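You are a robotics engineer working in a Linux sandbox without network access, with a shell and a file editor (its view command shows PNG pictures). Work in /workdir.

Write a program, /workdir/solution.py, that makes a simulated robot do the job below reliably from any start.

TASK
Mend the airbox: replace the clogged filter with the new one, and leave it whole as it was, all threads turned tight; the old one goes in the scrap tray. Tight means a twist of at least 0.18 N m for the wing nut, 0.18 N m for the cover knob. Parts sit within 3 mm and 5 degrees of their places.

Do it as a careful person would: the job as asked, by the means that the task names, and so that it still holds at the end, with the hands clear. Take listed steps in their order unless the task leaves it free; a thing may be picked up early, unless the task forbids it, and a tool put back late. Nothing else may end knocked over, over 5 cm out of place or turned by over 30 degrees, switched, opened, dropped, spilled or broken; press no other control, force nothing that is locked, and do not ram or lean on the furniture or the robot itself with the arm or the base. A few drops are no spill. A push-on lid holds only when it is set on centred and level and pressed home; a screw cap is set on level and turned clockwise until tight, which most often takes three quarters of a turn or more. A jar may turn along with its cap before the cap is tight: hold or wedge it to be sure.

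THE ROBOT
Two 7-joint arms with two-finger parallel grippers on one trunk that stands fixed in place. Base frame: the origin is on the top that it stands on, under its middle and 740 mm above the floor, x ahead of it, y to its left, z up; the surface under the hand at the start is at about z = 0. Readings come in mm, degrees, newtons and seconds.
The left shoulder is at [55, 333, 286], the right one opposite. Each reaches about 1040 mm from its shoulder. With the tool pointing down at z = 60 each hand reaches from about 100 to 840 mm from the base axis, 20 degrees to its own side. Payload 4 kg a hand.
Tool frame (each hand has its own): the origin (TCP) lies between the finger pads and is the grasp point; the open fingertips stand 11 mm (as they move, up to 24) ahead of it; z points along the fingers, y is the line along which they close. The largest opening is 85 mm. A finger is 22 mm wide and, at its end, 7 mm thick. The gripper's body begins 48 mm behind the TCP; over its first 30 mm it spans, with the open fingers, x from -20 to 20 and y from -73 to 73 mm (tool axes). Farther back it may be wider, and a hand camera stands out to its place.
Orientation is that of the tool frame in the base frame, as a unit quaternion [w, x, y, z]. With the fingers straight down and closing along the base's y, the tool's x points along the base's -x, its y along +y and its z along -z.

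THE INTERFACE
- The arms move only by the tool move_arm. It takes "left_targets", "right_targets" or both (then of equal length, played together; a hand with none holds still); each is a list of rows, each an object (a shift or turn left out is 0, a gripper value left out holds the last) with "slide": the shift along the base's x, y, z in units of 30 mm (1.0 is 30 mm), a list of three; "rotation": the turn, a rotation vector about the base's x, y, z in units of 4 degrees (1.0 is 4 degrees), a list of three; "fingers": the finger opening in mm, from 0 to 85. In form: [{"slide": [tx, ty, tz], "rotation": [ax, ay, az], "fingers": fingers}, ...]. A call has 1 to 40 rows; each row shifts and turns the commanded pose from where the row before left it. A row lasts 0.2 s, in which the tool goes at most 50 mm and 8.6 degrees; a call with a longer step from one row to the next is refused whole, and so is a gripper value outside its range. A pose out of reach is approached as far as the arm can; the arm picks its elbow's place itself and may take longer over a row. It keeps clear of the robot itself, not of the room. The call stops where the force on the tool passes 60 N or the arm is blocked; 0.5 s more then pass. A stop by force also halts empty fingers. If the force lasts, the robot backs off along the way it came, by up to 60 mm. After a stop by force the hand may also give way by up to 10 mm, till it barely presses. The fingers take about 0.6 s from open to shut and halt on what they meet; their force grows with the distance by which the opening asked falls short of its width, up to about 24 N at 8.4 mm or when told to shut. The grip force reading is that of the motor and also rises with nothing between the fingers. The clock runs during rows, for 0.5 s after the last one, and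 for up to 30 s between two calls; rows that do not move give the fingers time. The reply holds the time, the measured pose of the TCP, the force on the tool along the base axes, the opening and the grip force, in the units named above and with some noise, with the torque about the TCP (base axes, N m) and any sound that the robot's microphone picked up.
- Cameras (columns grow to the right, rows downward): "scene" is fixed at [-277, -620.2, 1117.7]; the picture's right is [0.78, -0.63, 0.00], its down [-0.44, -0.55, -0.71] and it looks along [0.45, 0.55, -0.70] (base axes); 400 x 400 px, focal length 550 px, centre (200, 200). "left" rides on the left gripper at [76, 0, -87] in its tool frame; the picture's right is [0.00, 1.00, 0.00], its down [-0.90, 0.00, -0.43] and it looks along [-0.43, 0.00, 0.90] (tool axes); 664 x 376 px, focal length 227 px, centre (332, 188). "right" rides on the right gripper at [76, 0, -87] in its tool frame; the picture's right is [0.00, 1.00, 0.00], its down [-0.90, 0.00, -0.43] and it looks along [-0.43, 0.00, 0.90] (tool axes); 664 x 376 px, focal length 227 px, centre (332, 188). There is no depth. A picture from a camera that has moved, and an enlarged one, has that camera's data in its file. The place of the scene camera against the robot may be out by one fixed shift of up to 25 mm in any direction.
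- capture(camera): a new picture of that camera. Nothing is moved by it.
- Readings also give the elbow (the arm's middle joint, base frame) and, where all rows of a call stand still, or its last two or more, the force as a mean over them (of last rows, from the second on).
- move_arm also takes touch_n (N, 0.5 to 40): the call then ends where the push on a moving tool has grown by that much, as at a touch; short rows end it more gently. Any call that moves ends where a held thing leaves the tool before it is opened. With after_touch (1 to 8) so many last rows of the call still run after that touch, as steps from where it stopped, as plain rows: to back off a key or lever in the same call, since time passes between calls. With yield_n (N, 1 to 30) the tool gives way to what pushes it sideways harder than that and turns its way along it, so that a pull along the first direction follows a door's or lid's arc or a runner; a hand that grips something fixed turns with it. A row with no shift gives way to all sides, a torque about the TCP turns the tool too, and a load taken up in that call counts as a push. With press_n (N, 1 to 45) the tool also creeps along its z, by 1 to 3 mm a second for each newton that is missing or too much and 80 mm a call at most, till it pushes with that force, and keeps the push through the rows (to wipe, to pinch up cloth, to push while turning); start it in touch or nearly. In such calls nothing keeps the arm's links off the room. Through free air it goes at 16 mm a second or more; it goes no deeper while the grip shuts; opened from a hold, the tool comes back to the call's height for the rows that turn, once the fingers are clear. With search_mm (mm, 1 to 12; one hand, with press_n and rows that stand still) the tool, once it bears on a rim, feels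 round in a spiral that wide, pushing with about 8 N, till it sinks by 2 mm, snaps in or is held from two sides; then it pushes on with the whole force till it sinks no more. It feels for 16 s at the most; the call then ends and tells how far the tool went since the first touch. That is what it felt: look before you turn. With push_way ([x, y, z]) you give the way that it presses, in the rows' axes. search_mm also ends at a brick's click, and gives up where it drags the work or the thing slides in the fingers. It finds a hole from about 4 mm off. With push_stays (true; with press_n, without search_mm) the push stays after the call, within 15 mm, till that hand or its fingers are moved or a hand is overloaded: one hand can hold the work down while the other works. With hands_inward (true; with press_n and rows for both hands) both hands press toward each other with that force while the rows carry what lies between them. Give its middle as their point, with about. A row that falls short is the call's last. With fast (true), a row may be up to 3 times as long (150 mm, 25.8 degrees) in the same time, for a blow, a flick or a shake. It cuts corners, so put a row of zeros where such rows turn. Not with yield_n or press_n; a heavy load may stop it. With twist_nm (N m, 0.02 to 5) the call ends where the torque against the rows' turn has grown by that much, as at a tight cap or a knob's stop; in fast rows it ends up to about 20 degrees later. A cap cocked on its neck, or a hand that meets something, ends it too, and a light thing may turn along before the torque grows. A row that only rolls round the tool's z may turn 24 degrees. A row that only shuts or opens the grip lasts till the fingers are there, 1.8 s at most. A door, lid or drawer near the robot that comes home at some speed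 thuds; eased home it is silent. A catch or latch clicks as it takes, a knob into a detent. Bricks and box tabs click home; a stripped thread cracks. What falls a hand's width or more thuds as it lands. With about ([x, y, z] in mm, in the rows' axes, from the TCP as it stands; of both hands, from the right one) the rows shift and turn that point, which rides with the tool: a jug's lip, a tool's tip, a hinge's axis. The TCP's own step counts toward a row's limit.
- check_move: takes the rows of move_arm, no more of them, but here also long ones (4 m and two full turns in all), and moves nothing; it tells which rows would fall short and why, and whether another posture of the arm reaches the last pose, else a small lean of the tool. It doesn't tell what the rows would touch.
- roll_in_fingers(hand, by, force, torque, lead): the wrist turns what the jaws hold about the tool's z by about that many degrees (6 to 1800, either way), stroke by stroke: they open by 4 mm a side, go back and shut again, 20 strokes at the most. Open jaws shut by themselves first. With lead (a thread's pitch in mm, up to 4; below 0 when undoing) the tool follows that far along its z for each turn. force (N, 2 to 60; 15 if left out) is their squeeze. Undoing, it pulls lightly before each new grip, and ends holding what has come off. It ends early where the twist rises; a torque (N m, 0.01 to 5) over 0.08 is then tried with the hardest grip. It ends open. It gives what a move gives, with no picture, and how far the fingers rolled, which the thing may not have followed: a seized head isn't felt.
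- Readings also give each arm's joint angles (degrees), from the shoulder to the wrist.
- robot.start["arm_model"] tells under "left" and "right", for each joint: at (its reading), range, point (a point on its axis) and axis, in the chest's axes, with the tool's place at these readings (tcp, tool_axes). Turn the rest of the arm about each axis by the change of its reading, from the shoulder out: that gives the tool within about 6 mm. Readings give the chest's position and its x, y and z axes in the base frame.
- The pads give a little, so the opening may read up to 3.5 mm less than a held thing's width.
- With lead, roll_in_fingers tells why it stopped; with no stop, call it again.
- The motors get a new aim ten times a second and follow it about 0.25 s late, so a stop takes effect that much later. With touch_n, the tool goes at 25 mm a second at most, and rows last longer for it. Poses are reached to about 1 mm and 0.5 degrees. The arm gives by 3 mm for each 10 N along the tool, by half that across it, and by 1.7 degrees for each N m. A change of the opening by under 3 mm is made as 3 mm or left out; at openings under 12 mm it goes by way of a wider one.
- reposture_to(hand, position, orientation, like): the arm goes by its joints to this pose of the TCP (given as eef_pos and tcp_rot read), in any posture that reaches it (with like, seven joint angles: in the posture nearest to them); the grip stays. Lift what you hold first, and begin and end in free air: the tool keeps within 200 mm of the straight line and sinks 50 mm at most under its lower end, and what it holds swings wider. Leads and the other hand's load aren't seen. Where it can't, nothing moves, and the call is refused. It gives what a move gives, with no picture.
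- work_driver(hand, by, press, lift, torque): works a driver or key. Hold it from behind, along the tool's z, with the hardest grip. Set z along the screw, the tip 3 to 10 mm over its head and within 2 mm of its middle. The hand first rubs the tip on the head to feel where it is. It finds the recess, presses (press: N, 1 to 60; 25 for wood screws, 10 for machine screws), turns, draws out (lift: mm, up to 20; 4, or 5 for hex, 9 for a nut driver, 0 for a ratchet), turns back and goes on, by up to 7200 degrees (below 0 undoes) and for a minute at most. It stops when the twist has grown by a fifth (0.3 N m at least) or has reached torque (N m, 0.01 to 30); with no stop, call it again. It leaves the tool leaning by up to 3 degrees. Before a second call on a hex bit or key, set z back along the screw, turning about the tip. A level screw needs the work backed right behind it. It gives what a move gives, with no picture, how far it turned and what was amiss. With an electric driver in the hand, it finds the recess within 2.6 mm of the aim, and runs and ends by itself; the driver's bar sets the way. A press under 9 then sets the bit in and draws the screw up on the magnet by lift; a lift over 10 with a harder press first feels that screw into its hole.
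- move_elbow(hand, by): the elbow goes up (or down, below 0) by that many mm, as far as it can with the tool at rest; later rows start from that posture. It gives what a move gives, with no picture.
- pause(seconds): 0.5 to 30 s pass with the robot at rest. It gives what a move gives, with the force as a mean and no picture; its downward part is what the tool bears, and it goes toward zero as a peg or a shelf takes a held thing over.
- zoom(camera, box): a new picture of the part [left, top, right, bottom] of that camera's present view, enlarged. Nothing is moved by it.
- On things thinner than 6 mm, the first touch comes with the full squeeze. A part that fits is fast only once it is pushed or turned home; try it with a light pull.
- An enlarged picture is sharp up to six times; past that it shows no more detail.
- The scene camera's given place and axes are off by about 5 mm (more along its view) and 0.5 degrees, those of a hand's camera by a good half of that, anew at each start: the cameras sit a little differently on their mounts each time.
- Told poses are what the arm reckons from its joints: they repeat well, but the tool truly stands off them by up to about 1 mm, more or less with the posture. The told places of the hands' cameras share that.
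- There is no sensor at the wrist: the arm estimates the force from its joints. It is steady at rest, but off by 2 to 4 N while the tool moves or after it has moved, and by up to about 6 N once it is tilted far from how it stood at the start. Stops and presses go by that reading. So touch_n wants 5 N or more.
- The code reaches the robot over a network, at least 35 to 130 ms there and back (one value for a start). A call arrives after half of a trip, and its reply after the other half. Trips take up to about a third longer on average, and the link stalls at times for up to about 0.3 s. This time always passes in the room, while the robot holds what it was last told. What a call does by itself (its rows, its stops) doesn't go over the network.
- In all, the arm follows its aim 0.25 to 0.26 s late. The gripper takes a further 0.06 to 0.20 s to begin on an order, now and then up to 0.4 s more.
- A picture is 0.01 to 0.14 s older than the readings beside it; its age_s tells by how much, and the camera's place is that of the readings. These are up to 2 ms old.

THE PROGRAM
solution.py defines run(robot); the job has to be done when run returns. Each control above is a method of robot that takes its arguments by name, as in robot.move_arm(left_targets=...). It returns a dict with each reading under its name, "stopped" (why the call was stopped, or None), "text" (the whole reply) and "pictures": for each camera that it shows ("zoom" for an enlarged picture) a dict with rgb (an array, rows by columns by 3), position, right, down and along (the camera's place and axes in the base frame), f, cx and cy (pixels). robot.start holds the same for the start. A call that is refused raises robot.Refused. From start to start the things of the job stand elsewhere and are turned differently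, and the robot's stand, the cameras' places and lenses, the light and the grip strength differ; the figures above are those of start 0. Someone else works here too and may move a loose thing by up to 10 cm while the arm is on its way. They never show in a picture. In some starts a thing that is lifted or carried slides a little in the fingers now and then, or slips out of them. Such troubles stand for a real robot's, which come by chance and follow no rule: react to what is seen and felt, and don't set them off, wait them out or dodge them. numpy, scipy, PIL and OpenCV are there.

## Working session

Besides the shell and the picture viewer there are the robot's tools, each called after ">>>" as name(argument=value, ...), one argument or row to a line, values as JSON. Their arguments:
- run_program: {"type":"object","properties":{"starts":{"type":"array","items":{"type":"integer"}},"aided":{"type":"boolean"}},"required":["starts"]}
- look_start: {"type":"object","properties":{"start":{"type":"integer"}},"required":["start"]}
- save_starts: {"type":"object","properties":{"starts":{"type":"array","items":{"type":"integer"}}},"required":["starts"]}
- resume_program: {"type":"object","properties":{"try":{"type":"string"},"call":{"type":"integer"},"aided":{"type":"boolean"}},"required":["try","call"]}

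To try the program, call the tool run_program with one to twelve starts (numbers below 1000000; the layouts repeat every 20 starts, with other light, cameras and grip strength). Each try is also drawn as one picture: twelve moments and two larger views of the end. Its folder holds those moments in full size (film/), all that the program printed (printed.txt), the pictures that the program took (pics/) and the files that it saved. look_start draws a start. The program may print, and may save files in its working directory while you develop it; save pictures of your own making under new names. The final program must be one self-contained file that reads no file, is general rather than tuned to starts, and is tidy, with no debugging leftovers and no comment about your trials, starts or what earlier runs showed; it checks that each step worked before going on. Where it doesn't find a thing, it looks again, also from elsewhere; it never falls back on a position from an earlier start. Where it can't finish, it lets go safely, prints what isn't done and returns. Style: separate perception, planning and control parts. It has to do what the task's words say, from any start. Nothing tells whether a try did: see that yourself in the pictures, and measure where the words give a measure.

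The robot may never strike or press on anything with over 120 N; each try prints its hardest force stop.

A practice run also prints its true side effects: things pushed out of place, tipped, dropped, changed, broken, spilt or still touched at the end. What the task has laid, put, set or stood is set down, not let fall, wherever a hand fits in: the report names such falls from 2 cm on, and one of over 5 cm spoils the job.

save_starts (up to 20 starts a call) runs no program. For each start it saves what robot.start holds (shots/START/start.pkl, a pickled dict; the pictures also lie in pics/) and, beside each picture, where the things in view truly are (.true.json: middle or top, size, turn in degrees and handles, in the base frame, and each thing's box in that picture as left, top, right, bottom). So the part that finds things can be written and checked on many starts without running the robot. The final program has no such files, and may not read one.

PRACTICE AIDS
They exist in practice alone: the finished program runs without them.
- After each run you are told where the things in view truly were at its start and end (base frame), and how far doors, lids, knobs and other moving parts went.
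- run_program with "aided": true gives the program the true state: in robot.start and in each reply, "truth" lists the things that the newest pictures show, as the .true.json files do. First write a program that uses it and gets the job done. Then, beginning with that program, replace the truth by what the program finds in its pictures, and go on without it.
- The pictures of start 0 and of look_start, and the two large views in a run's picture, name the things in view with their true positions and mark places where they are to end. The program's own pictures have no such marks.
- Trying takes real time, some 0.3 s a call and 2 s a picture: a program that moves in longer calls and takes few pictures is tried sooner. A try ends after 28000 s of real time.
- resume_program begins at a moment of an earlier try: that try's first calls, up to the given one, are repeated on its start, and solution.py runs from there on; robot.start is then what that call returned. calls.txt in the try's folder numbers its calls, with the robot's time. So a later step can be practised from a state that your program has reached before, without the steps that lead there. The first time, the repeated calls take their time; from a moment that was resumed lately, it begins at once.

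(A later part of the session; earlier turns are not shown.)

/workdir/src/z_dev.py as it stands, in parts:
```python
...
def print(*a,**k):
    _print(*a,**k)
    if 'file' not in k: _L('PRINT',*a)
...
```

```bash
cd /workdir; sed -n 341,660p src/i_job.py; cat src/z_dev.py src/zz_chaos.txt src/zz_drops.txt
```

```text
            cost, tool = terrain.best_grip(hand.reach, grips, shunned=self.shunned)
            options.append((cost + 3 * (hand is not self.worker), tool, hand))
        return cheapest(options)

    def choose_grip(self, part):
        """Cost, tool pose and hand for a loose part: the worker's, along the part's axis, if it can."""
        hand, grips = self.worker, lying_grips(part) if part.lies else standing_grips(part, part.pose, 0)
        cost, tool = self.terrain(part).best_grip(hand.reach, grips, self.work_yaw(), self.shunned)
        if cost >= BLOCKED:
            if not part.lies:
                grips = [grip for lean in LEANS for grip in standing_grips(part, part.pose, lean)]
            cost, tool, hand = self.handiest(part, grips)
        if tool is None:
            raise Mishap("it is out of reach")
        self.chosen = tool
        return cost, tool, hand

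    def drag_out(self, part):
        """Put a fingertip on a hemmed-in part and slide it into the open; tells whether there was room to."""
        cost, tool, hand = self.handiest(part, pressing_grips(part))
        if cost >= BLOCKED:
            return False
        self.chosen, shift = tool, self.terrain(part).way_out(part)
        self.travel(hand, tool.moved(UP * 20), 0)
        if hand.feel_down(tool.p[2] - 8) and hand.pose.p[2] > tool.p[2] + 5:
            raise Mishap("the fingers met something on their way down")
        part.lost = True
        hand.wipe(shift)
        hand.rise(LOOK_RISE, step=15)
        part.pose, part.lost = part.pose.moved(shift), False
        return True

    def grasp(self, hand, part, tool):
        """Come down on the part from above and shut the fingers on it."""
        if apart(hand.aim.p, tool.p) > 45 or hand.aim.angle_to(tool) > 20:
            self.travel(hand, tool.moved(UP * LOOK_RISE), part.gape(tool))
        hand.move(Pose(level(tool.p, max(hand.aim.p[2], tool.p[2] + 5)), tool.R), fingers=part.gape(tool))
        if hand.feel_down(tool.p[2]) and hand.pose.p[2] > tool.p[2] + 2 * part.lies:
            raise Mishap("the fingers met something on their way down")
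        hand.close(part)

    def lower_onto(self, hand, z):
        """Set the held part down on a surface at this height and let go of it."""
        shape = hand.load.shape
        hand.rise(min(0, z + 30 - shape.lowest(hand.aim @ hand.hold)), step=22)
        for _ in range(3):
            pose = self.see_in_hand(hand)
            place = level(pose(shape.middle), shape.lowest(pose) + 5)
            tool = upright(place, tool_yaw(hand.aim)) @ stance(shape, hand.hold, hand.span)
            if hand.aim.angle_to(tool) > 2.5:
                hand.move(tool, step=10)
            if not hand.feel_down(hand.aim.p[2] - shape.lowest(hand.aim @ hand.hold) + z - 12):
                raise Mishap("it met no surface to stand on")
            leeway = 12 if tool.tilt < 140 else 5.5 if tool.tilt < 160 else 2.5
            if abs(shape.lowest(hand.pose @ hand.hold) - z) < max(leeway, 9 * (hand is not self.worker)):
                hand.release()
                return hand.rise(LOOK_RISE, step=15)
            hand.rise(8)
        self.table.strays[self.table.around(place, shape.radius)] = True
        raise Mishap("something lies where it was to stand")

    def parking(self, hand):
        """The tool's pose for setting the held part down where the worker can take it from above."""
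        part, yaw = hand.load, tool_yaw(hand.aim)
        terrain, standing = self.terrain(part), stance(part.shape, hand.hold, hand.span)
        options, opening = [], min(85, hand.span + 25)
        wanted = 180 * ((standing @ hand.hold).tilt > 35)       # if it will still lie, offer its other end
        for rank, spot in enumerate(terrain.free_spots(part, hand.aim.p)):
            if self.worker.reach.effort(grip_on(part, upright(spot), self.work_yaw())) < 1.5:
                options.append(terrain.best_grip(hand.reach, [
                    (abs(wrap(turned - wanted)) / 60 + rank / 20, upright(spot, yaw + turned) @ standing, opening)
                    for turned in range(-180, 180, 30)]))
            if len(options) > 30 and cheapest(options)[0] < rank / 20 + 2:
                break
        shortlist = []
        for cost, tool in sorted((option for option in options if option[1]), key=lambda option: option[0])[:20]:
            regrips = standing_grips(part, upright(level((tool @ hand.hold).p, 0), (tool @ hand.hold).spin), 0)
            shortlist.append((cost + terrain.best_grip(self.worker.reach, regrips)[0], tool))
        if not shortlist:
            raise Mishap("there is no free spot for it")
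        shortlist.sort(key=lambda option: option[0])
        return cheapest((30 * cost + self.route(hand, terrain, tool)[0], tool) for cost, tool in shortlist[:6])[1]

    def park(self, hand):
        """Set the held part down on a free spot."""
        for _ in range(4):
            tool = self.parking(hand)
            self.travel(hand, tool.moved(UP * 60))
            self.look_for_strays(hand)
            spot = (tool @ hand.hold)(hand.load.shape.middle)
            if not self.table.strays[self.table.around(spot, hand.load.shape.radius + 22)].any():
                break
        self.lower_onto(hand, 0)

    def take_from_stud(self, part, tool=None):
        hand = self.worker
        if part.pitch:
            self.unscrew(part)
        else:
            self.grasp(hand, part, tool or grip_on(part, part.pose, self.work_yaw()))
        self.lift_off_stud()

    def lift_off_stud(self):
        hand = self.worker
        hand.rise(np.clip(STUD_TOP - (hand.aim @ hand.hold).p[2], 0, 14), step=3)
        hand.rise(STUD_TOP + 10 - (hand.aim @ hand.hold).p[2], step=12)

    def take_loose(self, part):
        """Get a loose part, just seen, into the worker's fingers along its axis; stand it up first if need be."""
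        for _ in range(6):
            cost, tool, hand = self.choose_grip(part)
            if cost < BLOCKED or not self.drag_out(part):
                self.grasp(hand, part, tool)
                hand.rise(12, step=4)
                if hand is self.worker and hand.hold.axis[2] < -0.995 and not part.lies:
                    return
                self.see_in_hand(hand)
                self.park(hand)
            self.locate(part)
        raise Mishap("it could not be got hold of from above")

    # ---------------------------------------------------------------- threads

    def regrip(self, part, wanted_yaw):
        """With open fingers round the part on the stud: roll to its flats and shut them."""
        hand = self.worker
        easy = self.work_yaw() - 90
        yaw = wanted_yaw + wrap(part.pose.spin - wanted_yaw, part.shape.period)
        tool = grip_on(part, upright(level(self.stud, part.pose.p[2])), yaw)
        joint = hand.reading("joint angles")[6]
        change = (yaw - easy) - (joint + wrap(tool_yaw(hand.aim) - easy - joint))
        if abs(change) > 1:
            hand.roll(change)
        if hand.aim.p[2] > tool.p[2] + 5:
            self.grasp(hand, part, tool)
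        else:
            hand.move(tool)
            hand.close(part)

    def is_caught(self):
        """Pull lightly: whether the thread holds the part."""
        hand = self.worker
        before = hand.pose.p[2]
        hand.rise(3)
        caught = hand.pose.p[2] - before < 1.5
        hand.rise(-3)
        return caught

    def check_on_stud(self, part):
        if not self.see_on_stud(part):
            raise Mishap("it is no longer on the stud")

    def unscrew(self, part):
        """Turn the part off its thread, half a turn at a time; ends holding it."""
        hand = self.worker
        for _ in range(24):
            self.regrip(part, self.work_yaw() - 180)
            hand.roll(180, part.pitch)
            if part.pose.p[2] > part.thread - 2.5 and not self.is_caught():
                return
            hand.release()
            self.check_on_stud(part)
        raise Mishap("it does not come off its thread")

    def start_thread(self, part):
        """Turn the held part, resting on its thread, till the thread has taken it."""
        hand = self.worker
        for _ in range(3):
            hand.rise(-1)
            hand.follow(hand.helix(self.stud, -180, part.pitch, 8), twist_nm=0.5)
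            hand.rise(1)
            if self.is_caught():
                hand.release()
                return self.check_on_stud(part)
            hand.follow(hand.helix(self.stud, wrap(self.work_yaw() - tool_yaw(hand.aim) - 90) + 90, 0, 8))
            hand.feel_down(hand.aim.p[2] - 4)
        raise Mishap("its thread does not take")

    def wind_tight(self, part):
        """Turn on for half a turn at most, the last of it step by step; gives the twist that it then held."""
        hand = self.worker
        start, shut = tool_yaw(hand.aim), hand.width
        hand.follow(hand.helix(hand.aim.p, -165, part.pitch, 3), twist_nm=0.3)
        twists = [0.0]
        while len(twists) < 12 and wrap(start - tool_yaw(hand.aim) - 90) < 95:
            hand.follow(hand.helix(hand.aim.p, -4, part.pitch, 4), linger=2)
            twists.append(hand.twist)
            if np.mean(twists[-2:]) > AIMED_TWIST or hand.width > shut + 0.7:
                break
        hand.release()
        return twists[-1] - hand.twist

    def tighten(self, part):
        """Run the part down its thread, and turn it till it has twice held enough twist."""
        hand, held = self.worker, []
        for _ in range(30):
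            self.regrip(part, self.work_yaw())
            if part.pose.p[2] - part.seat > part.pitch:
                hand.roll(-180, part.pitch, twist_nm=0.5)
                hand.release()
            else:
                held.append(self.wind_tight(part))
            self.check_on_stud(part)
            if len(held) > 1 and min(held[-2:]) >= ENOUGH_TWIST and part.pose.p[2] < part.seat + 1.5:
                print(f"The {part.name} holds {held[-1]:.2f} N m.")
                return
        raise Mishap("it does not get tight")

    # ---------------------------------------------------------------- the steps

    def take_off(self, part):
        self.locate(part)
        if self.on_stud(part.pose):
            self.take_from_stud(part)
        elif apart(part.middle, self.stud) < 70 + part.shape.radius or part.foot > 15:
            self.take_loose(part)
        else:
            return
        self.park(self.worker)
        if not self.see_resting(self.worker, part):
            raise Mishap("it does not stand where it was put")

    def in_tray(self, part):
        x, y, z = self.tray.pose.inverse()(part.middle)
        return abs(x) < 50 and abs(y) < 35 and z < 40

    def scrap(self, part):
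        hand = self.worker
        if self.tray.pose is None:
            self.survey()
        self.locate(part)
        if self.in_tray(part) and not part.fell:
            return
        if self.on_stud(part.pose):
            terrain, options = self.terrain(part), []
            for lean in LEANS:
                cost, tool = terrain.best_grip(hand.reach, standing_grips(part, part.pose, lean), self.work_yaw())
                options.append((cost + self.tray_grip(standing_grips(part, upright(UP * 0), lean)[0][1])[0], tool))
            self.take_from_stud(part, cheapest(options)[1])
        else:
            self.take_loose(part)
        cost, tool = self.tray_grip(stance(part.shape, hand.hold, hand.span))
        if tool is None:
            raise Mishap("the arm cannot bring it to the tray")
        self.travel(hand, tool.moved(UP * 70))
        believed = self.tray.pose
        poses = [believed.moved(0, UP * spin) for spin in (-6, -3, 0, 3, 6)]
        seen = recognise(hand.look(), self.tray, poses, 28, [(part.shape, hand.pose @ hand.hold)])
        self.tray.pose = seen and upright(level(seen.p, 0), seen.spin)
        if seen is None:
            self.table.strays[self.table.around(believed.p, 150)] = True
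            raise Mishap("the tray is not where it was")
        hand.move(hand.aim.moved(self.tray.pose.p - believed.p))
        self.lower_onto(hand, TRAY_FLOOR)
        if not (self.see_resting(hand, part) and self.in_tray(part)):
            raise Mishap("it is not in the tray")

    def tray_grip(self, standing):
        """Cost and pose of the tool for setting a part in the tray, given its pose for doing so at the origin."""
        tools = [(0, upright(self.tray.pose.p + UP * TRAY_FLOOR, yaw) @ standing, 85) for yaw in range(0, 360, 15)]
        return self.terrain(self.old).best_grip(self.worker.reach, tools)

    def slip_on(self, part):
        """Lower the held part over the stud to its seat or thread, feeling round if it catches."""
        hand = self.worker
        end = part.thread or part.seat
        self.see_in_hand(hand)
        spin = part.pose.spin + self.work_yaw() - tool_yaw(hand.aim) if part.pitch or part is self.new else 0
        self.travel(hand, upright(self.stud + UP * 10, spin) @ hand.hold.inverse())
        rounds = [np.zeros(3)] * 3 + [r * heading(a) for r in (0.8, 1.6) for a in (0, 180, 60, 240, 120, 300)]
        pose = self.see_in_hand(hand)
        for offset in rounds:
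            tool = upright(level(self.stud, pose.p[2]) + offset, spin) @ hand.hold.inverse()
            hand.move(tool)
            hand.move(tool.moved(-UP * 1.5))
            hand.feel_down(hand.aim.p[2] - (pose.p[2] - end) - 2)
            pose = self.see_in_hand(hand)
            if pose.p[2] < end + 1.3:
                return
            hand.rise(5)
            pose = pose.moved(UP * 5)
        raise Mishap("it does not go over the stud")

    def is_on(self, part):
        """Whether the part sits squarely on its seat, or has begun on its thread."""
        highest = part.thread - 0.8 if part.pitch else part.seat + 1.5
        return apart(part.pose.p, self.stud) < 2.5 and part.pose.tilt < 4 and 25 < part.pose.p[2] < highest

    def put_on(self, part):
        hand = self.worker
        self.locate(part)
        if part.fell or not self.is_on(part):
            if self.on_stud(part.pose):
                self.take_from_stud(part)
            else:
                self.take_loose(part)
            self.slip_on(part)
            if part.pitch:
                self.start_thread(part)
            else:
                hand.release()
                self.locate(part)
        if part.pitch:
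            self.tighten(part)
        elif not self.is_on(part):
            raise Mishap("it is not seated")
        hand.rise(max(0, STUD_TOP + 45 - hand.aim.p[2]), step=15)


def run(robot):
    Job(robot).run()


# ---- development harness
import pickle, time, traceback, os
_log=open('log.txt','w',buffering=1); _n=[0]; _S={'truth':{}}
np.set_printoptions(precision=2,suppress=True,linewidth=250)
def _who():
    return '>'.join(f.name for f in traceback.extract_stack()[:-2] if f.name not in ('<module>','run','_run_code','_run_module_as_main','persist','follow','_w','send','_send'))
def _L(*a): print(*a,file=_log)
_send0=Hand.send
def _send(self,rows,**o):
    s=_send0(self,rows,**o); r=self.readings; _S['calls']=_S.get('calls',0)+1
    extra=[l for l in r['text'].split('\n') if not l.startswith(('left','right','chest','time_s'))]
    _L('#%d t%.0f'%(_S['calls'],r['time_s']),self.side[0],_who(),len(rows),self.pose.p,'yaw %.0f'%tool_yaw(self.pose),'w',self.width,'F',self.reading('contact_force'),'Mz',self.twist,'J',self.reading('joint angles').round(),'E',self.reading('elbow').round(),' | '.join(extra)[:170])
    return s
Hand.send=_send
class _Rob:
    def __init__(s,r): s.r=r; s.start=r.start; s.Refused=r.Refused
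    def __getattr__(s,k):
        f=getattr(s.r,k)
        def g(**kw):
            rep=f(**kw)
            if k in('zoom','capture'):
                _S['calls']=_S.get('calls',0)+1; _S['pic']=rep['pictures']['zoom' if k=='zoom' else kw['camera']]; _S['truth']={t['name']:t for t in rep.get('truth',[])}
            if k=='reposture_to':
                _S['calls']=_S.get('calls',0)+1; h=kw['hand']; _L('#%d t%.0f'%(_S['calls'],rep['time_s']),h[0],_who(),rep[h+'_eef_pos'],'J',rep[h+'_joint angles'],'like',np.round(kw['like']),' | '.join(l for l in rep['text'].split('\n') if not l.startswith(('left','right','chest','time_s'))))
            return rep
        return g
_look0=Hand.look
def _w(self,*a):
    v=_look0(self,*a); _n[0]+=1; v.id=_n[0]; v.raw=_S['pic']['rgb']; v.truth=_S['truth']
    d={k:x for k,x in _S['pic'].items() if k!='rgb'}; d.update(p=v.tool.p,R=v.tool.R,w=v.opening,grey=v.grey,mount=(self.mount.p,self.mount.R),truth=list(_S['truth'].values()),who=_who(),side=self.side)
    pickle.dump(d,open('v%03d.pkl'%v.id,'wb')); cv2.imwrite('v%03d.png'%v.id,np.ascontiguousarray(v.raw[...,::-1])); return v
Hand.look=_w
_TN={'cover':'airbox cover','retainer':'filter retainer'}
_ref0=refine
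def refine(*a,**k):
    r=_ref0(*a,**k); _S.setdefault('met',[]).append(round(float(r[1]),2)); return r
def _wrapfit(f):
    def _w(view,part,*a,**k):
        _S['met']=[]; t0=time.time(); res=f(view,part,*a,**k); t=view.truth.get(_TN.get(part.name,part.name))
        m,pose=res if isinstance(res,tuple) else (None,res)
        _L('   v%03d'%view.id,f.__name__,_who(),part.name,'met',_S['met'] if m is None else round(m,2),*(['NONE'] if pose is None else [pose(part.shape.middle) if m else pose.p,'tilt %.1f spin %.0f col %.2f'%(pose.tilt,pose.spin,colour_share(view,part.colour,pose(part.shape.bulk)))]),*(['T',t.get('centre'),t.get('foot_top_z'),t.get('yaw'),t.get('tilt')] if t else []),'%.1fs'%(time.time()-t0))
        pickle.dump(dict(part=part.name,pose=pose and (pose.p,pose.R)),open('r%03d.pkl'%view.id,'wb')); return res
    return _w
recognise,on_level,on_axis,fit_resting,fit_snagged=map(_wrapfit,(recognise,on_level,on_axis,fit_resting,fit_snagged))
_cal0=calibrate
def calibrate(*a):
    r=_cal0(*a); _L('CAL',r and (r[0].p,turn_vector(r[0].R),r[1].p,r[2].p,r[2].spin)); return r
_no0=TableMap.notice
def _notice(self,view,cells,known,load=()):
    _no0(self,view,cells,known,load); s=self.strays&cells
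    pickle.dump(dict(cells=cells,known=known.astype(np.int16),load=load),open('n%03d.pkl'%view.id,'wb'))
    _L('   v%03d'%view.id,'NOTICE',_who(),s.sum(),self.places[s].mean(0) if s.any() else '')
TableMap.notice=_notice
_print=print
def print(*a,**k):
    _print(*a,**k)
    if 'file' not in k: _L('PRINT',*a)
def run(robot):
    job=Job(_Rob(robot))
    try: job.run()
    finally:
        if job.table: np.save('heights.npy',job.table.heights)

# ---- practice only: let go of carried parts at random, to exercise the recovery
import random
CHAOS={'cover knob':.5,'wing nut':.4,'retainer':.25,'cover':.25,'new filter':.25,'clogged filter':.25}
_send1=Hand.send; _C={'n':0,'plan':None}
_close0=Hand.close
def _close(self,part):
    _close0(self,part)
    if 'rng' not in _C: _C['rng']=random.Random(int(self.mount.p[0]*1e6))
    r=_C['rng']; _C['plan']=r.uniform(2,45) if r.random()<CHAOS[part.name] and _C['n']<4 else None
Hand.close=_close
def _send(self,rows,**o):
    w=_who()
    if self.load and _C['plan'] is not None and not any(k in w for k in('unscrew','tighten','start_thread','fingers','is_caught')):
        if _C['plan']<len(rows):
            k=int(_C['plan']); _C['plan']=None; _C['n']+=1; rows=[dict(x) for x in rows[:k+2]]; rows[k]['fingers']=min(85.,self.span+12); _L('CHAOS',self.load.name)
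            _send1(self,rows); return _send1(self,[{'fingers':0.},{},{}]) or 'chaos'
        _C['plan']-=len(rows)
    return _send1(self,rows,**o)
Hand.send=_send

# ---- practice only: tumble parts onto the table again and again, to exercise the recovery
import random
def run(robot):
    job=Job(_Rob(robot)); h=job.worker
    for s in job.steps[:6]:
        assert job.persist(*s)
    rng=random.Random(int(h.mount.p[0]*1e6))
    def fetch(part):
        job.locate(part); job.take_loose(part)
    for n,part in enumerate([job.nut,job.knob,job.retainer,job.nut,job.new,job.knob,job.cover,job.nut]):
        if not job.persist('fetch %s'%part.name,fetch,part): print('FAILED before',n); break
        ter=job.terrain(part); spots=ter.free_spots(part,job.stud)[:25]
        for _ in range(50):
            spot=rng.choice(spots); lean=rng.choice([0,-30,30,45,60])
            tool=tool_pose(level(spot,rng.uniform(110,170)),rng.uniform(-180,180),lean)
            if h.reach.effort(tool)<1.5 and ter.crowding(tool,85)<4: break
        try:
            job.travel(h,tool); part.pose=h.pose@h.hold; part.lost=True; h.load=None; h.fingers(85)
        except Mishap as m: print('setup',m)
        job.let_go(rest=False); t0=h.readings['time_s']; _L('DROP',part.name,tool.p,lean)
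        def recover(part):
            job.locate(part); _L('FOUND',part.name,part.middle,'tilt %.0f'%part.pose.tilt); _S.setdefault('tl',[]).append(round(part.pose.tilt)); job.take_loose(part); job.park(h)
            if not job.see_resting(h,part): raise Mishap('not standing')
        _S['tl']=[]; ok=job.persist('  '+part.name,recover,part)
        print(n,part.name,'OK' if ok else 'FAILED',_S['tl'],'%.0fs'%(h.readings['time_s']-t0))
        if not ok: break
    job.let_go(); np.save('heights.npy',job.table.heights)
```

>>> run_program(
  starts=[40,43,46,47,51,54],
  aided=true,
)

```text
start 40: the program ran to its end; ended at 2623 s after 1329 calls; force stops 0; side effects: wa cover on the floor; picture: runs/022_start40/film.png
truly, at the start (base frame, mm): new filter middle [425.0, 236.0, 25.0], turned -55.0 degrees; airbox cover middle [250.0, 150.0, 80.0], turned -90.0 degrees; cover knob middle [250.0, 150.0, 136.0], turned -90.0 degrees; scrap tray top [370.0, -230.0, 4.0], turned -90.0 degrees; ball bearing middle [290.0, -90.0, 7.0], turned -85.0 degrees; leaflet middle [612.0, 242.0, 133.0], turned -89.0 degrees; scrap tray middle [370.0, -230.0, 15.0], turned -90.0 degrees
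truly, at the end (base frame, mm): new filter middle [378.0, 230.0, 25.0], turned -165.0 degrees; filter retainer middle [280.0, 11.0, 6.0], turned 174.0 degrees; wing nut middle [441.0, -75.0, 10.0], turned -52.0 degrees; cover knob middle [499.0, -110.0, 12.0], turned 121.0 degrees; clogged filter middle [250.0, 150.0, 61.0], turned -90.0 degrees; scrap tray top [370.0, -230.0, 4.0], turned -90.0 degrees; scrap tray middle [370.0, -230.0, 15.0], turned -90.0 degrees
  wing nut: it could not be got hold of from above
  wing nut: it could not be got hold of from above
0 wing nut OK [97, 96, 0] 929s
  cover knob: the right arm did not get where it was sent
  cover knob: the right arm did not get where it was sent
1 cover knob OK [179, 53] 138s
2 retainer OK [0] 30s
  wing nut: it is not to be seen in the fingers
clearing the right hand: it is not to be seen in the fingers
  wing nut: the fingers did not close on it squarely
3 wing nut OK [118, 96, 96] 167s
4 new filter OK [0] 42s
5 cover knob OK [53] 101s
  cover: it is nowhere to be seen
  cover: it is nowhere to be seen
  cover: it is nowhere to be seen
  cover: it is nowhere to be seen
  cover: it is nowhere to be seen
  cover: it is nowhere to be seen
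6 cover FAILED [] 629s

start 43: the program ran to its end; ended at 897 s after 458 calls; force stops 0; side effects: none; picture: runs/022_start43/film.png
truly, at the start (base frame, mm): new filter middle [320.0, 273.0, 25.0], turned 65.0 degrees; airbox cover middle [200.0, 100.0, 80.0], turned -90.0 degrees; cover knob middle [200.0, 100.0, 136.0], turned -90.0 degrees; scrap tray top [320.0, -280.0, 4.0], turned -90.0 degrees; leaflet middle [557.0, 80.0, 133.0], turned -94.0 degrees; ball bearing middle [240.0, -140.0, 7.0], turned -85.0 degrees; scrap tray middle [320.0, -280.0, 15.0], turned -90.0 degrees
truly, at the end (base frame, mm): new filter middle [320.0, 273.0, 25.0], turned 65.0 degrees; filter retainer middle [340.0, 90.0, 6.0], turned -150.0 degrees; airbox cover middle [353.0, -17.0, 44.0], turned -88.0 degrees; wing nut middle [287.0, 3.0, 7.0], turned 44.0 degrees; cover knob middle [340.0, 170.0, 12.0], turned -115.0 degrees; clogged filter middle [200.0, 100.0, 61.0], turned -90.0 degrees; scrap tray top [320.0, -280.0, 4.0], turned -90.0 degrees; scrap tray middle [320.0, -280.0, 15.0], turned -90.0 degrees
  wing nut: the hand met something on its way down
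  wing nut: the hand met something on its way down
  wing nut: the hand met something on its way down
  wing nut: the fingers met something on their way down
  wing nut: it is nowhere to be seen
  wing nut: the hand met something on its way down
0 wing nut FAILED [97, 98, 97, 98, 96] 478s

start 46: the program ran to its end; ended at 1768 s after 940 calls; force stops 0; side effects: wa cover on the floor; picture: runs/022_start46/film.png
truly, at the start (base frame, mm): new filter middle [362.0, 444.0, 25.0], turned 11.0 degrees; airbox cover middle [283.0, 212.0, 80.0], turned -135.0 degrees; cover knob middle [283.0, 212.0, 136.0], turned -135.0 degrees; scrap tray top [99.0, -141.0, 4.0], turned -135.0 degrees; leaflet middle [592.0, 156.0, 133.0], turned -147.0 degrees; ball bearing middle [141.0, 14.0, 7.0], turned -130.0 degrees; scrap tray middle [99.0, -141.0, 15.0], turned -135.0 degrees
truly, at the end (base frame, mm): new filter middle [220.0, -9.0, 25.0], turned 25.0 degrees; filter retainer middle [279.0, -71.0, 6.0], turned -144.0 degrees; wing nut middle [221.0, 310.0, 10.0], turned -9.0 degrees; cover knob middle [300.0, 50.0, 12.0], turned -119.0 degrees; clogged filter middle [283.0, 212.0, 61.0], turned -135.0 degrees; scrap tray top [99.0, -141.0, 4.0], turned -135.0 degrees; oil bottle middle [240.0, -424.0, 102.0], turned -125.0 degrees
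0 wing nut OK [0] 133s
1 cover knob OK [0] 22s
  retainer: stopped in row 22 (right hand): the arm was blocked (upper arm on something outside)
clearing the right hand: stopped in row 2 (right hand): the arm was blocked (upper arm on something outside)
2 retainer OK [0, 0] 81s
3 wing nut OK [180] 349s
fetch new filter: it slipped out of the fingers
  new filter: stopped in row 22 (right hand): the arm was blocked (upper arm on something outside)
clearing the right hand: stopped in row 3 (right hand): the arm was blocked (upper arm on something outside)
clearing the right hand: stopped in row 10 (right hand): the arm was blocked (upper arm on something outside)
4 new filter OK [0, 0] 79s
5 cover knob OK [53] 118s
  cover: it is nowhere to be seen
  cover: it is nowhere to be seen
  cover: it is nowhere to be seen
  cover: it is nowhere to be seen
  cover: it is nowhere to be seen
  cover: it is nowhere to be seen
6 cover FAILED [] 353s

start 47: the program ran to its end; ended at 1587 s after 900 calls; force stops 0; side effects: none; picture: runs/022_start47/film.png
truly, at the start (base frame, mm): new filter middle [258.0, 256.0, 25.0], turned 24.0 degrees; airbox cover middle [200.0, -50.0, 80.0], turned -90.0 degrees; cover knob middle [200.0, -50.0, 136.0], turned -90.0 degrees; scrap tray top [320.0, -430.0, 4.0], turned -90.0 degrees; leaflet middle [544.0, 134.0, 133.0], turned -78.0 degrees; ball bearing middle [240.0, -290.0, 7.0], turned -85.0 degrees; scrap tray middle [320.0, -430.0, 15.0], turned -90.0 degrees
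truly, at the end (base frame, mm): new filter middle [321.0, 169.0, 25.0], turned 160.0 degrees; filter retainer middle [319.0, 30.0, 6.0], turned -98.0 degrees; airbox cover middle [321.0, -170.0, 44.0], turned -70.0 degrees; wing nut middle [360.0, -71.0, 10.0], turned 62.0 degrees; cover knob middle [421.0, -230.0, 12.0], turned -163.0 degrees; clogged filter middle [200.0, -50.0, 61.0], turned -90.0 degrees; scrap tray top [320.0, -430.0, 4.0], turned -90.0 degrees; scrap tray middle [320.0, -430.0, 15.0], turned -90.0 degrees; ball bearing middle [240.0, -290.0, 7.0], turned -85.0 degrees
0 wing nut OK [0] 288s
  cover knob: the right arm did not get where it was sent
1 cover knob OK [169, 90] 150s
2 retainer OK [0] 28s
  wing nut: the fingers did not close on it squarely
3 wing nut OK [96, 97] 140s
4 new filter OK [0] 44s
  cover knob: the right arm did not get where it was sent
5 cover knob OK [91, 179] 149s
6 cover OK [1] 28s
7 wing nut OK [0] 24s

start 51: the program ran to its end; ended at 3136 s after 1418 calls; force stops 0; side effects: none; picture: runs/022_start51/film.png
truly, at the start (base frame, mm): new filter middle [234.0, 430.0, 25.0], turned 173.0 degrees; airbox cover middle [250.0, 150.0, 80.0], turned -90.0 degrees; cover knob middle [250.0, 150.0, 136.0], turned -90.0 degrees; scrap tray top [370.0, -230.0, 4.0], turned -90.0 degrees; leaflet middle [511.0, 365.0, 133.0], turned -93.0 degrees; ball bearing middle [290.0, -90.0, 7.0], turned -85.0 degrees; spray can middle [690.0, 650.0, 98.0], turned -100.0 degrees; scrap tray middle [370.0, -230.0, 15.0], turned -90.0 degrees
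truly, at the end (base frame, mm): new filter middle [179.0, -51.0, 25.0], turned -101.0 degrees; filter retainer middle [337.0, -30.0, 6.0], turned 32.0 degrees; airbox cover middle [400.0, 50.0, 44.0], turned -90.0 degrees; wing nut middle [480.0, -30.0, 10.0], turned -49.0 degrees; cover knob middle [192.0, -4.0, 22.0], turned 179.0 degrees; clogged filter middle [250.0, 150.0, 61.0], turned -90.0 degrees; scrap tray top [370.0, -230.0, 4.0], turned -90.0 degrees; scrap tray middle [370.0, -230.0, 15.0], turned -90.0 degrees; leaflet middle [511.0, 365.0, 133.0], turned -93.0 degrees
0 wing nut OK [0] 42s
1 cover knob OK [0] 72s
2 retainer OK [0] 25s
  wing nut: it could not be got hold of from above
3 wing nut OK [118, 118] 708s
4 new filter OK [0] 27s
  cover knob: it is nowhere to be seen
  cover knob: it is nowhere to be seen
  cover knob: it is nowhere to be seen
  cover knob: it is nowhere to be seen
  cover knob: it is nowhere to be seen
  cover knob: it is nowhere to be seen
5 cover knob FAILED [90] 1655s

start 54: the program ran to its end; ended at 1317 s after 858 calls; force stops 0; side effects: none; picture: runs/022_start54/film.png
truly, at the start (base frame, mm): new filter middle [348.0, 331.0, 25.0], turned -61.0 degrees; airbox cover middle [200.0, 0.0, 80.0], turned -90.0 degrees; cover knob middle [200.0, 0.0, 136.0], turned -90.0 degrees; scrap tray top [320.0, -380.0, 4.0], turned -90.0 degrees; leaflet middle [553.0, 184.0, 133.0], turned -101.0 degrees; ball bearing middle [240.0, -240.0, 7.0], turned -85.0 degrees; scrap tray middle [320.0, -380.0, 15.0], turned -90.0 degrees
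truly, at the end (base frame, mm): new filter middle [400.0, -90.0, 25.0], turned 166.0 degrees; filter retainer middle [420.0, -190.0, 6.0], turned 35.0 degrees; airbox cover middle [341.0, 30.0, 44.0], turned 129.0 degrees; wing nut middle [301.0, -129.0, 10.0], turned 25.0 degrees; cover knob middle [240.0, 270.0, 12.0], turned -65.0 degrees; clogged filter middle [200.0, 0.0, 61.0], turned -90.0 degrees; scrap tray top [320.0, -380.0, 4.0], turned -90.0 degrees; scrap tray middle [320.0, -380.0, 15.0], turned -90.0 degrees; ball bearing middle [240.0, -240.0, 7.0], turned -85.0 degrees
take off the retainer: it slipped out of the fingers
setup the right arm did not get where it was sent
0 wing nut OK [0] 19s
1 cover knob OK [53] 65s
  retainer: it slipped out of the fingers
2 retainer OK [0, 0] 78s
3 wing nut OK [96] 103s
4 new filter OK [0] 56s
  cover knob: it is not to be seen in the fingers
clearing the right hand: it is not to be seen in the fingers
  cover knob: it is not to be seen in the fingers
clearing the right hand: it slipped out of the fingers
5 cover knob OK [179, 90, 90] 248s
6 cover OK [0] 26s
7 wing nut OK [0] 30s
```

```bash
cd /workdir; cat dev/lg.sh; grep -n "upper arm" runs/022_start46/log.txt | cut -c1-330 | head; echo; n=$(grep -n "upper arm" runs/022_start46/log.txt | head -1 | cut -d: -f1); sed -n "$((n-10)),$((n+6))p" runs/022_start46/log.txt | cut -c1-300
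```

```text
#!/bin/sh
# lg.sh log pattern before after [nth]
n=$(grep -n "$2" $1 | sed -n "${5:-1}p" | cut -d: -f1); sed -n "$((n-$3)),$((n+$4))p" $1 | sed 's/ F \[/ F[/; s/ E \[[^]]*\]//; s/  */ /g; s/\. / /g; s/\.\]/]/g; s/take_off>\|put_on>//; s/ [0-9.]*s$//' | cut -c1-${W:-200}
463:#413 t670 r recover>take_loose>park>travel>move 24 [242.3  18.4 156.9] yaw -39 w 24.0 F [-0.7 -1.2 -0.3] Mz -0.22 J [ -8.  61. -81. 111.  32.  51.  61.] E [ 420. -394.  495.] the right upper arm leant on something, up to 22 N | stops so far: 1 | stopped in row 22 (right hand): the arm was blocked (upper arm on something outs
464:PRINT   retainer: stopped in row 22 (right hand): the arm was blocked (upper arm on something outside)
465:#414 t671 r let_go>unload>park>travel>move 6 [240.3  13.2 151.5] yaw -37 w 24.0 F [-0.3 -1.7 -0.1] Mz -0.06 J [ -8.  61. -81. 112.  33.  51.  62.] E [ 420. -394.  495.] the right upper arm leant on something, up to 63 N | hardest press of base, trunk or arm so far: 62 N | stops so far: 2 | stopped in row 2 (right hand): the 
466:PRINT clearing the right hand: stopped in row 2 (right hand): the arm was blocked (upper arm on something outside)
467:#415 t678 r let_go>withdraw>feel_down>rise 36 [240.2  12.9  27.9] yaw -37 w 24.0 F [-0.1 -1.7  1. ] Mz -0.21 J [ -4.  71. -66. 115.  45.  37.  62.] E [ 454. -363.  431.] the right upper arm leant on something, up to 6 N | hardest press of base, trunk or arm so far: 62 N | stops so far: 2 | stopped in row 33 (right hand): the
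472:#420 t686 r let_go>withdraw>rise 12 [237.9  13.5 200.1] yaw -37 w 50.4 F [ 0.5 -3.7 -1.9] Mz -0.28 J [-10.  57. -86. 108.  27.  56.  63.] E [ 402. -401.  521.] the right upper arm leant on something, up to 39 N | hardest press of base, trunk or arm so far: 62 N | stops so far: 2
473:#421 t687 l let_go>withdraw>fingers 3 [280.6 560.2 420.2] yaw -180 w 85.2 F [-1.8  1.8  1.3] Mz -0.11 J [-47.   1.  -1.  85.  -0.  94.  46.] E [ 59. 337. 707.] the right upper arm leant on something, up to 21 N | hardest press of base, trunk or arm so far: 62 N | stops so far: 2
474:#422 t688 l let_go>withdraw>rise 1 [280.6 560.2 420.2] yaw -180 w 85.2 F [-1.9  1.9  1.3] Mz -0.11 J [-47.   1.  -1.  85.  -0.  94.  46.] E [ 59. 337. 707.] the right upper arm leant on something, up to 17 N | hardest press of base, trunk or arm so far: 62 N | stops so far: 2
475:#423 t690 r recover>locate>inspect>travel>move 5 [231.1  20.3 128.3] yaw -38 w 42.4 F [ 0.2 -0.2  0.4] Mz 0.01 J [ 23.  41. -62. 111.  44.  56.  36.] E [ 312. -232.  609.] the right upper arm leant on something, up to 17 N | hardest press of base, trunk or arm so far: 62 N | stops so far: 2
706:#639 t1217 r recover>take_loose>park>travel>move 22 [217.8  18.9 147.4] yaw -46 w 57.6 F [ 0.3 -0.5 -1. ] Mz -0.09 J [ -9.  59. -82. 119.  39.  41.  47.] E [ 412. -396.  507.] the right upper arm leant on something, up to 28 N | hardest press of base, trunk or arm so far: 62 N | stops so far: 3 | stopped in row 22 (right han

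   v091 fit_resting recover>locate>inspect>see_resting retainer met 0.77 [201.86 462.36   6.45] tilt 0.0 spin -60 col 1.00 T [201.0, 463.0, 6.0] [0.0, 11.0] 164.0 0 0.1s
   v091 on_level recover>locate>inspect>see_resting retainer met [0.68] [201.84 462.43   0.01] tilt 0.0 spin -60 col 1.00 T [201.0, 463.0, 6.0] [0.0, 11.0] 164.0 0 0.0s
FOUND retainer [201.84 462.43   5.51] tilt 0
#407 t656 r recover>take_loose>grasp>move 1 [202.5 451.1  63.7] yaw -90 w 42.4 F [-0.1 -0.7 -0.9] Mz -0.08 J [ 65.  63. -27.  65.  34.  23.  -8.] E [224.   5. 480.] 
#408 t659 r recover>take_loose>grasp>feel_down>rise 9 [202.4 450.9  26.6] yaw -90 w 42.4 F [-1.  -1.4 -0.3] Mz -0.1 J [ 66.  66. -25.  66.  34.  19.  -9.] E [223.  16. 461.] 
#409 t660 r recover>take_loose>grasp>close>fingers 3 [202.3 451.   28.2] yaw -90 w 24.0 F [-0.9 -2.4  1.1] Mz -0.12 J [ 66.  66. -25.  66.  34.  19.  -9.] E [223.  16. 462.] 
#410 t661 r recover>take_loose>rise 3 [202.5 450.1  39.4] yaw -90 w 24.0 F [ 0.1 -1.3 -0.8] Mz 0.0 J [ 64.  65. -27.  66.  38.  21. -11.] E [229.  11. 466.] 
   v092 recognise recover>take_loose>see_in_hand retainer met [0.68, 0.68, 0.59] [202.79 462.79  11.72] tilt 0.4 spin -60 col 0.99 T [203.0, 463.0, 16.0] [11.0, 22.0] 164.0 0 0.2s
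   v092 on_level recover>take_loose>see_in_hand retainer met [0.65] [202.73 462.75  11.17] tilt 0.3 spin -60 col 0.99 T [203.0, 463.0, 16.0] [11.0, 22.0] 164.0 0 0.0s
#412 t665 r recover>take_loose>park>travel>rise 6 [202.5 450.4 157.7] yaw -90 w 24.0 F [-1.3 -0.9 -1. ] Mz -0.18 J [ 63.  57. -33.  62.  34.  34.  -7.] E [227. -22. 519.] 
#413 t670 r recover>take_loose>park>travel>move 24 [242.3  18.4 156.9] yaw -39 w 24.0 F [-0.7 -1.2 -0.3] Mz -0.22 J [ -8.  61. -81. 111.  32.  51.  61.] E [ 420. -394.  495.] the right upper arm leant on something, up to 22 N | stops so far: 1 | stopped in row 22 (right hand): the arm was blocked (u
PRINT   retainer: stopped in row 22 (right hand): the arm was blocked (upper arm on something outside)
#414 t671 r let_go>unload>park>travel>move 6 [240.3  13.2 151.5] yaw -37 w 24.0 F [-0.3 -1.7 -0.1] Mz -0.06 J [ -8.  61. -81. 112.  33.  51.  62.] E [ 420. -394.  495.] the right upper arm leant on something, up to 63 N | hardest press of base, trunk or arm so far: 62 N | stops so far: 2 | stopped i
PRINT clearing the right hand: stopped in row 2 (right hand): the arm was blocked (upper arm on something outside)
#415 t678 r let_go>withdraw>feel_down>rise 36 [240.2  12.9  27.9] yaw -37 w 24.0 F [-0.1 -1.7  1. ] Mz -0.21 J [ -4.  71. -66. 115.  45.  37.  62.] E [ 454. -363.  431.] the right upper arm leant on something, up to 6 N | hardest press of base, trunk or arm so far: 62 N | stops so far: 2 | stopped i
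#416 t679 r let_go>withdraw>feel_down>rise 1 [240.3  12.9  27.8] yaw -37 w 24.0 F [-0.3 -2.9  6. ] Mz -0.18 J [ -4.  71. -66. 115.  45.  37.  62.] E [ 454. -363.  430.] hardest press of base, trunk or arm so far: 62 N | stops so far: 2
#417 t680 r let_go>withdraw>feel_down>rise 1 [240.3  12.9  27.8] yaw -37 w 24.0 F [-0.2 -2.3  3.5] Mz -0.23 J [ -4.  71. -66. 115.  45.  37.  62.] E [ 454. -363.  430.] hardest press of base, trunk or arm so far: 62 N | stops so far: 2
```

```bash
cd /workdir; for s in 40 47 54; do grep -n -B4 "did not get" runs/022_start$s/log.txt | cut -c1-330; echo; done
```

```text
733-#690 t1458 r recover>take_loose>locate>inspect>travel>rise 5 [192.4 -20.8 285.4] yaw 127 w 54.7 F [-2.2  4.2 -1.9] Mz -0.17 J [ 104.   45.   17.   84.   29.  110. -144.] E [ -7. -36. 580.] 
734-#691 t1460 r recover>take_loose>locate>inspect>travel>move 32 [193.2 -21.6 285.2] yaw 161 w 54.7 F [-1.4  2.3 -0.6] Mz -0.32 J [ 112.   25.    8.  108.   42.   87. -141.] E [  -1. -161.  666.] 
735-#692 t1461 r recover>take_loose>locate>inspect>travel>move 26 [193.4 -21.7 285.2] yaw 161 w 54.7 F [-1.4  2.4 -0.6] Mz -0.32 J [ 112.   25.    8.  108.   42.   87. -141.] E [  -1. -161.  666.] 
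736-#693 t1462 r recover>take_loose>locate>inspect>travel>move 26 [193.4 -21.7 285.1] yaw 161 w 54.7 F [-1.3  2.4 -0.6] Mz -0.33 J [ 112.   25.    8.  108.   42.   87. -141.] E [  -1. -161.  666.] 
737:PRINT   cover knob: the right arm did not get where it was sent
--
741-#697 t1466 l let_go>withdraw>rise 1 [279.8 559.9 419.7] yaw -180 w 85.1 F [0.1 0.9 1.1] Mz -0.1 J [-39.   0.   7.  86.  -0.  94.  46.] E [ 59. 336. 707.] 
742-#698 t1467 r recover>locate>inspect>travel>move 30 [193.4 -21.7 285.1] yaw 161 w 54.7 F [-1.3  2.4 -0.6] Mz -0.33 J [ 112.   25.    8.  108.   42.   87. -141.] E [  -1. -161.  666.] 
743-#699 t1468 r recover>locate>inspect>travel>move 30 [193.4 -21.7 285.1] yaw 161 w 54.7 F [-1.4  2.4 -0.6] Mz -0.33 J [ 112.   25.    8.  108.   42.   87. -141.] E [  -1. -161.  666.] 
744-#700 t1468 r recover>locate>inspect>travel>move 30 [193.4 -21.7 285.1] yaw 161 w 54.7 F [-1.4  2.3 -0.7] Mz -0.33 J [ 112.   25.    8.  108.   42.   87. -141.] E [  -1. -161.  666.] 
745:PRINT   cover knob: the right arm did not get where it was sent

465-#423 t829 r recover>take_loose>locate>inspect>travel>rise 1 [ 388.5 -242.   107.8] yaw -56 w 54.4 F [-1.  -2.1 -4.4] Mz -0.09 J [-53.  92. -76.  90.  20.  82. 102.] E [ 306. -672.  279.] 
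466-#424 t832 r recover>take_loose>locate>inspect>travel>move 36 [ 388.8 -239.   114.3] yaw -121 w 54.4 F [-4.  -0.2 -2.2] Mz -0.15 J [-69.  56. -62. 145.  19.  -6.  65.] E [ 176. -655.  527.] 
467-#425 t833 r recover>take_loose>locate>inspect>travel>move 26 [ 390.  -239.4  114.1] yaw -122 w 54.4 F [-3.7 -1.3 -1.2] Mz -0.1 J [-69.  56. -62. 145.  15.  -8.  68.] E [ 178. -655.  526.] 
468-#426 t834 r recover>take_loose>locate>inspect>travel>move 25 [ 390.9 -239.4  114.4] yaw -123 w 54.4 F [-2.9 -0.7 -1.7] Mz 0.0 J [-68.  56. -63. 145.   5.  -7.  76.] E [ 178. -654.  528.] 
469:PRINT   cover knob: the right arm did not get where it was sent
--
832-#751 t1386 r recover>take_loose>locate>inspect>travel>rise 1 [ 419.  -243.2   88.7] yaw -90 w 54.4 F [-1.5 -1.8 -3.4] Mz -0.03 J [-64.  71. -62. 116.   8.  36. 100.] E [ 227. -690.  427.] 
833-#752 t1388 r recover>take_loose>locate>inspect>travel>move 28 [ 420.  -240.2   97.6] yaw -132 w 54.4 F [-2.8  1.5 -1.5] Mz -0.16 J [-56.  49. -58. 145. -10. -18.  76.] E [ 231. -596.  564.] 
834-#753 t1388 r recover>take_loose>locate>inspect>travel>move 21 [ 419.9 -240.2   97.6] yaw -132 w 54.4 F [-3.3  0.7 -0.6] Mz -0.03 J [-56.  50. -60. 145. -15. -18.  80.] E [ 230. -598.  562.] 
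835-#754 t1389 r recover>take_loose>locate>inspect>travel>move 21 [ 421.1 -240.6   98. ] yaw -132 w 54.4 F [-2.4  0.3 -0.5] Mz -0.2 J [-56.  50. -60. 145. -15. -18.  80.] E [ 231. -597.  563.] 
836:PRINT   cover knob: the right arm did not get where it was sent

309-#279 t422 r travel>rise 2 [ 340.5 -150.    73.4] yaw -39 w 14.8 F [-0.8  0.3 -0.5] Mz -0.06 J [ 11.  30. -28. 125.  27.  31.  81.] E [ 265. -295.  652.] 
310-#280 t429 r travel>move 28 [ 301.3 -129.7  120.1] yaw -128 w 14.8 F [ 0.6 -0.1 -1.4] Mz -0.11 J [-25.  42. -86. 145.  88.  41. -75.] E [ 308. -457.  602.] 
311-#281 t430 r travel>move 14 [ 301.7 -128.6  121.7] yaw -129 w 14.8 F [ 0.7 -0.3 -2.2] Mz 0.02 J [-24.  42. -86. 145.  88.  41. -77.] E [ 306. -452.  605.] 
312-#282 t430 r travel>move 14 [ 302.3 -127.6  122.7] yaw -131 w 14.8 F [ 0.5  0.1 -2.3] Mz -0.03 J [-23.  41. -86. 145.  88.  42. -79.] E [ 304. -447.  608.] 
313:PRINT setup the right arm did not get where it was sent
```

View /workdir/runs/022_start46/film.png

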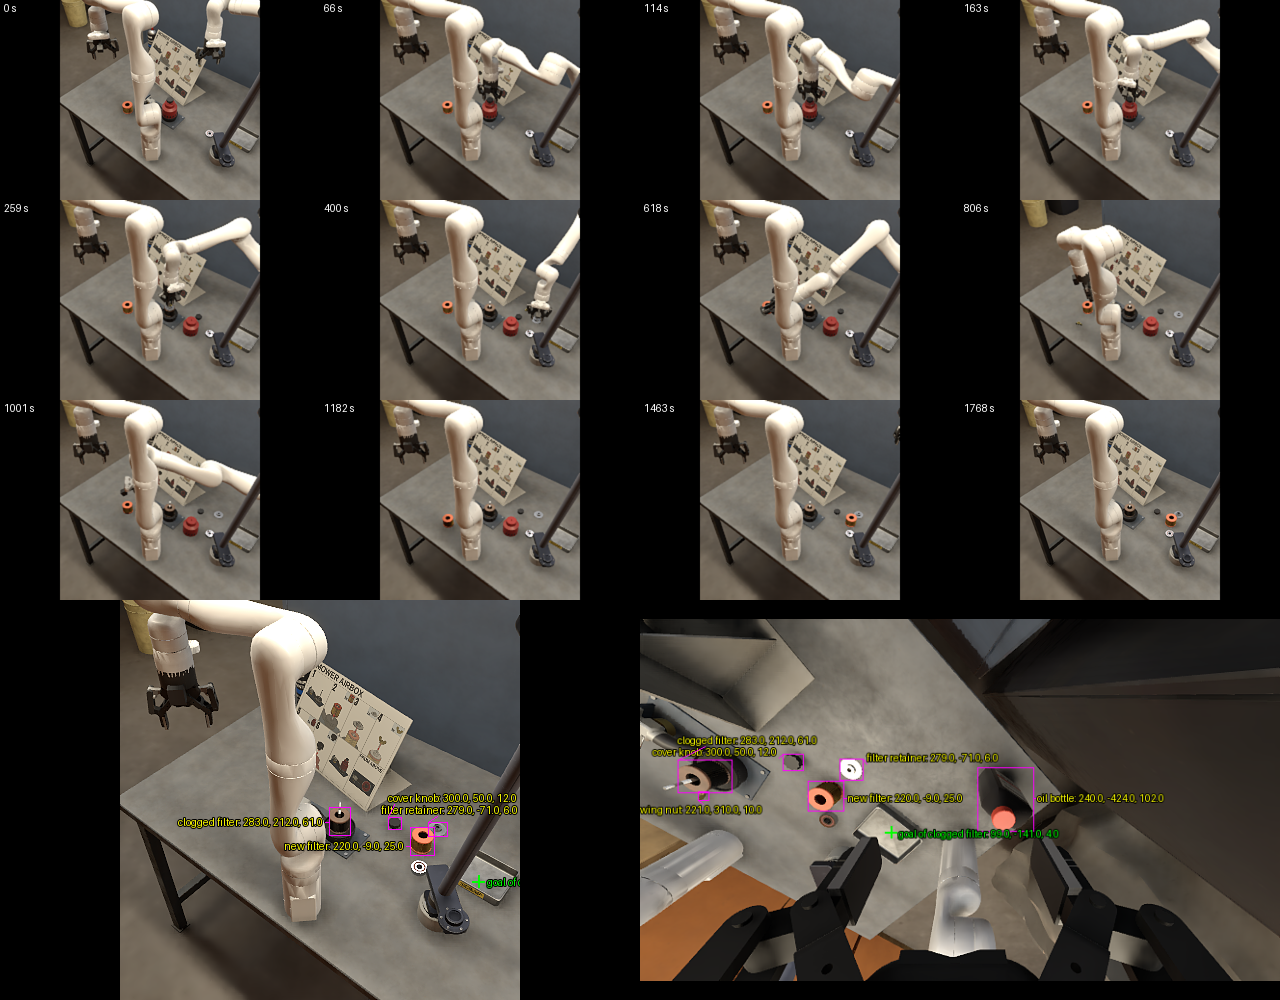

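```bash
cd /workdir; grep -l "leant\|brushed\|struck" runs/*/log.txt; python3 - <<'E'
import json,glob,os
for s in range(20):
    fs=glob.glob(f'shots/{s}/pics/*.true.json')
    T={}
    for f in fs:
        d=json.load(open(f))
        for t in (d if isinstance(d,list) else d.get('things',d.get('truth',[]))):
            T[t['name']]=t
    def c(n): 
        t=T.get(n); return None if t is None else (t.get('centre') or t.get('top'),t.get('yaw'))
    print(s,c('airbox cover'),c('scrap tray'),c('new filter'),c('leaflet'),c('oil bottle'),c('spray can'))
E
```

```text
runs/015_start5/log.txt
runs/016_start19/log.txt
runs/022_start46/log.txt
runs/022_start47/log.txt
runs/022_start54/log.txt
0 ([250.0, 150.0, 80.0], -90.0) ([370.0, -230.0, 4.0], -90.0) ([425.0, 236.0, 25.0], -55.0) ([612.0, 242.0, 133.0], -89.0) None None
1 ([150.0, 50.0, 80.0], -90.0) ([270.0, -330.0, 4.0], -90.0) ([165.0, 319.0, 25.0], -180.0) ([476.0, 17.0, 133.0], -107.0) None ([590.0, 550.0, 98.0], -100.0)
2 ([200.0, -50.0, 80.0], -90.0) ([320.0, -430.0, 15.0], -90.0) ([306.0, -39.0, 25.0], -51.0) ([545.0, 149.0, 133.0], -79.0) None None
3 ([200.0, 100.0, 80.0], -90.0) ([320.0, -280.0, 4.0], -90.0) ([320.0, 273.0, 25.0], 65.0) ([557.0, 80.0, 133.0], -94.0) None None
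4 ([200.0, 150.0, 80.0], -90.0) ([320.0, -230.0, 15.0], -90.0) ([331.0, 351.0, 25.0], -113.0) ([577.0, 367.0, 133.0], -86.0) None ([640.0, 650.0, 98.0], -100.0)
5 ([250.0, 150.0, 80.0], -90.0) ([370.0, -230.0, 15.0], -90.0) ([243.0, 462.0, 25.0], 7.0) ([516.0, 349.0, 133.0], -100.0) None None
6 ([283.0, 212.0, 80.0], -135.0) ([99.0, -141.0, 4.0], -135.0) ([362.0, 444.0, 25.0], 11.0) ([592.0, 156.0, 133.0], -147.0) None None
7 ([200.0, -50.0, 80.0], -90.0) ([320.0, -430.0, 4.0], -90.0) ([258.0, 256.0, 25.0], 24.0) ([544.0, 134.0, 133.0], -78.0) None None
8 ([200.0, -50.0, 80.0], -90.0) ([320.0, -430.0, 4.0], -90.0) ([221.0, 322.0, 25.0], 12.0) ([507.0, 62.0, 133.0], -70.0) None None
9 ([200.0, 0.0, 80.0], -90.0) ([320.0, -380.0, 15.0], -90.0) ([224.0, 262.0, 25.0], -89.0) ([491.0, 137.0, 133.0], -95.0) None None
10 ([150.0, 50.0, 80.0], -90.0) ([270.0, -330.0, 15.0], -90.0) ([216.0, 438.0, 25.0], -107.0) ([500.0, 180.0, 133.0], -89.0) None ([590.0, 550.0, 98.0], -100.0)
11 ([250.0, 150.0, 80.0], -90.0) ([370.0, -230.0, 15.0], -90.0) ([234.0, 430.0, 25.0], 173.0) ([511.0, 365.0, 133.0], -93.0) None ([690.0, 650.0, 98.0], -100.0)
12 ([250.0, 150.0, 80.0], -90.0) ([370.0, -230.0, 15.0], -90.0) ([366.0, 311.0, 25.0], 56.0) ([602.0, 161.0, 133.0], -97.0) None None
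13 ([250.0, 150.0, 80.0], -90.0) ([370.0, -230.0, 15.0], -90.0) ([357.0, 177.0, 25.0], -155.0) ([586.0, 350.0, 133.0], -111.0) None None
14 ([200.0, 0.0, 80.0], -90.0) ([320.0, -380.0, 4.0], -90.0) ([348.0, 331.0, 25.0], -61.0) ([553.0, 184.0, 133.0], -101.0) None None
15 ([200.0, 50.0, 80.0], -90.0) ([320.0, -330.0, 15.0], -90.0) ([449.0, 490.0, 25.0], -116.0) ([555.0, 186.0, 133.0], -79.0) None ([640.0, 550.0, 98.0], -100.0)
16 ([150.0, 0.0, 80.0], -90.0) ([270.0, -380.0, 15.0], -90.0) ([217.0, 344.0, 25.0], -107.0) ([491.0, 55.0, 133.0], -73.0) ([570.0, -480.0, 102.0], -80.0) None
17 ([283.0, 212.0, 80.0], -135.0) ([99.0, -141.0, 15.0], -135.0) ([491.0, 378.0, 25.0], -119.0) ([496.0, 39.0, 133.0], -151.0) None None
18 ([150.0, 50.0, 80.0], -90.0) ([270.0, -330.0, 4.0], -90.0) ([203.0, 335.0, 25.0], -1.0) ([489.0, 15.0, 133.0], -82.0) None None
19 ([200.0, 100.0, 80.0], -90.0) ([320.0, -280.0, 15.0], -90.0) ([328.0, 445.0, 25.0], 108.0) ([459.0, 162.0, 133.0], -74.0) None ([640.0, 600.0, 98.0], -100.0)
```

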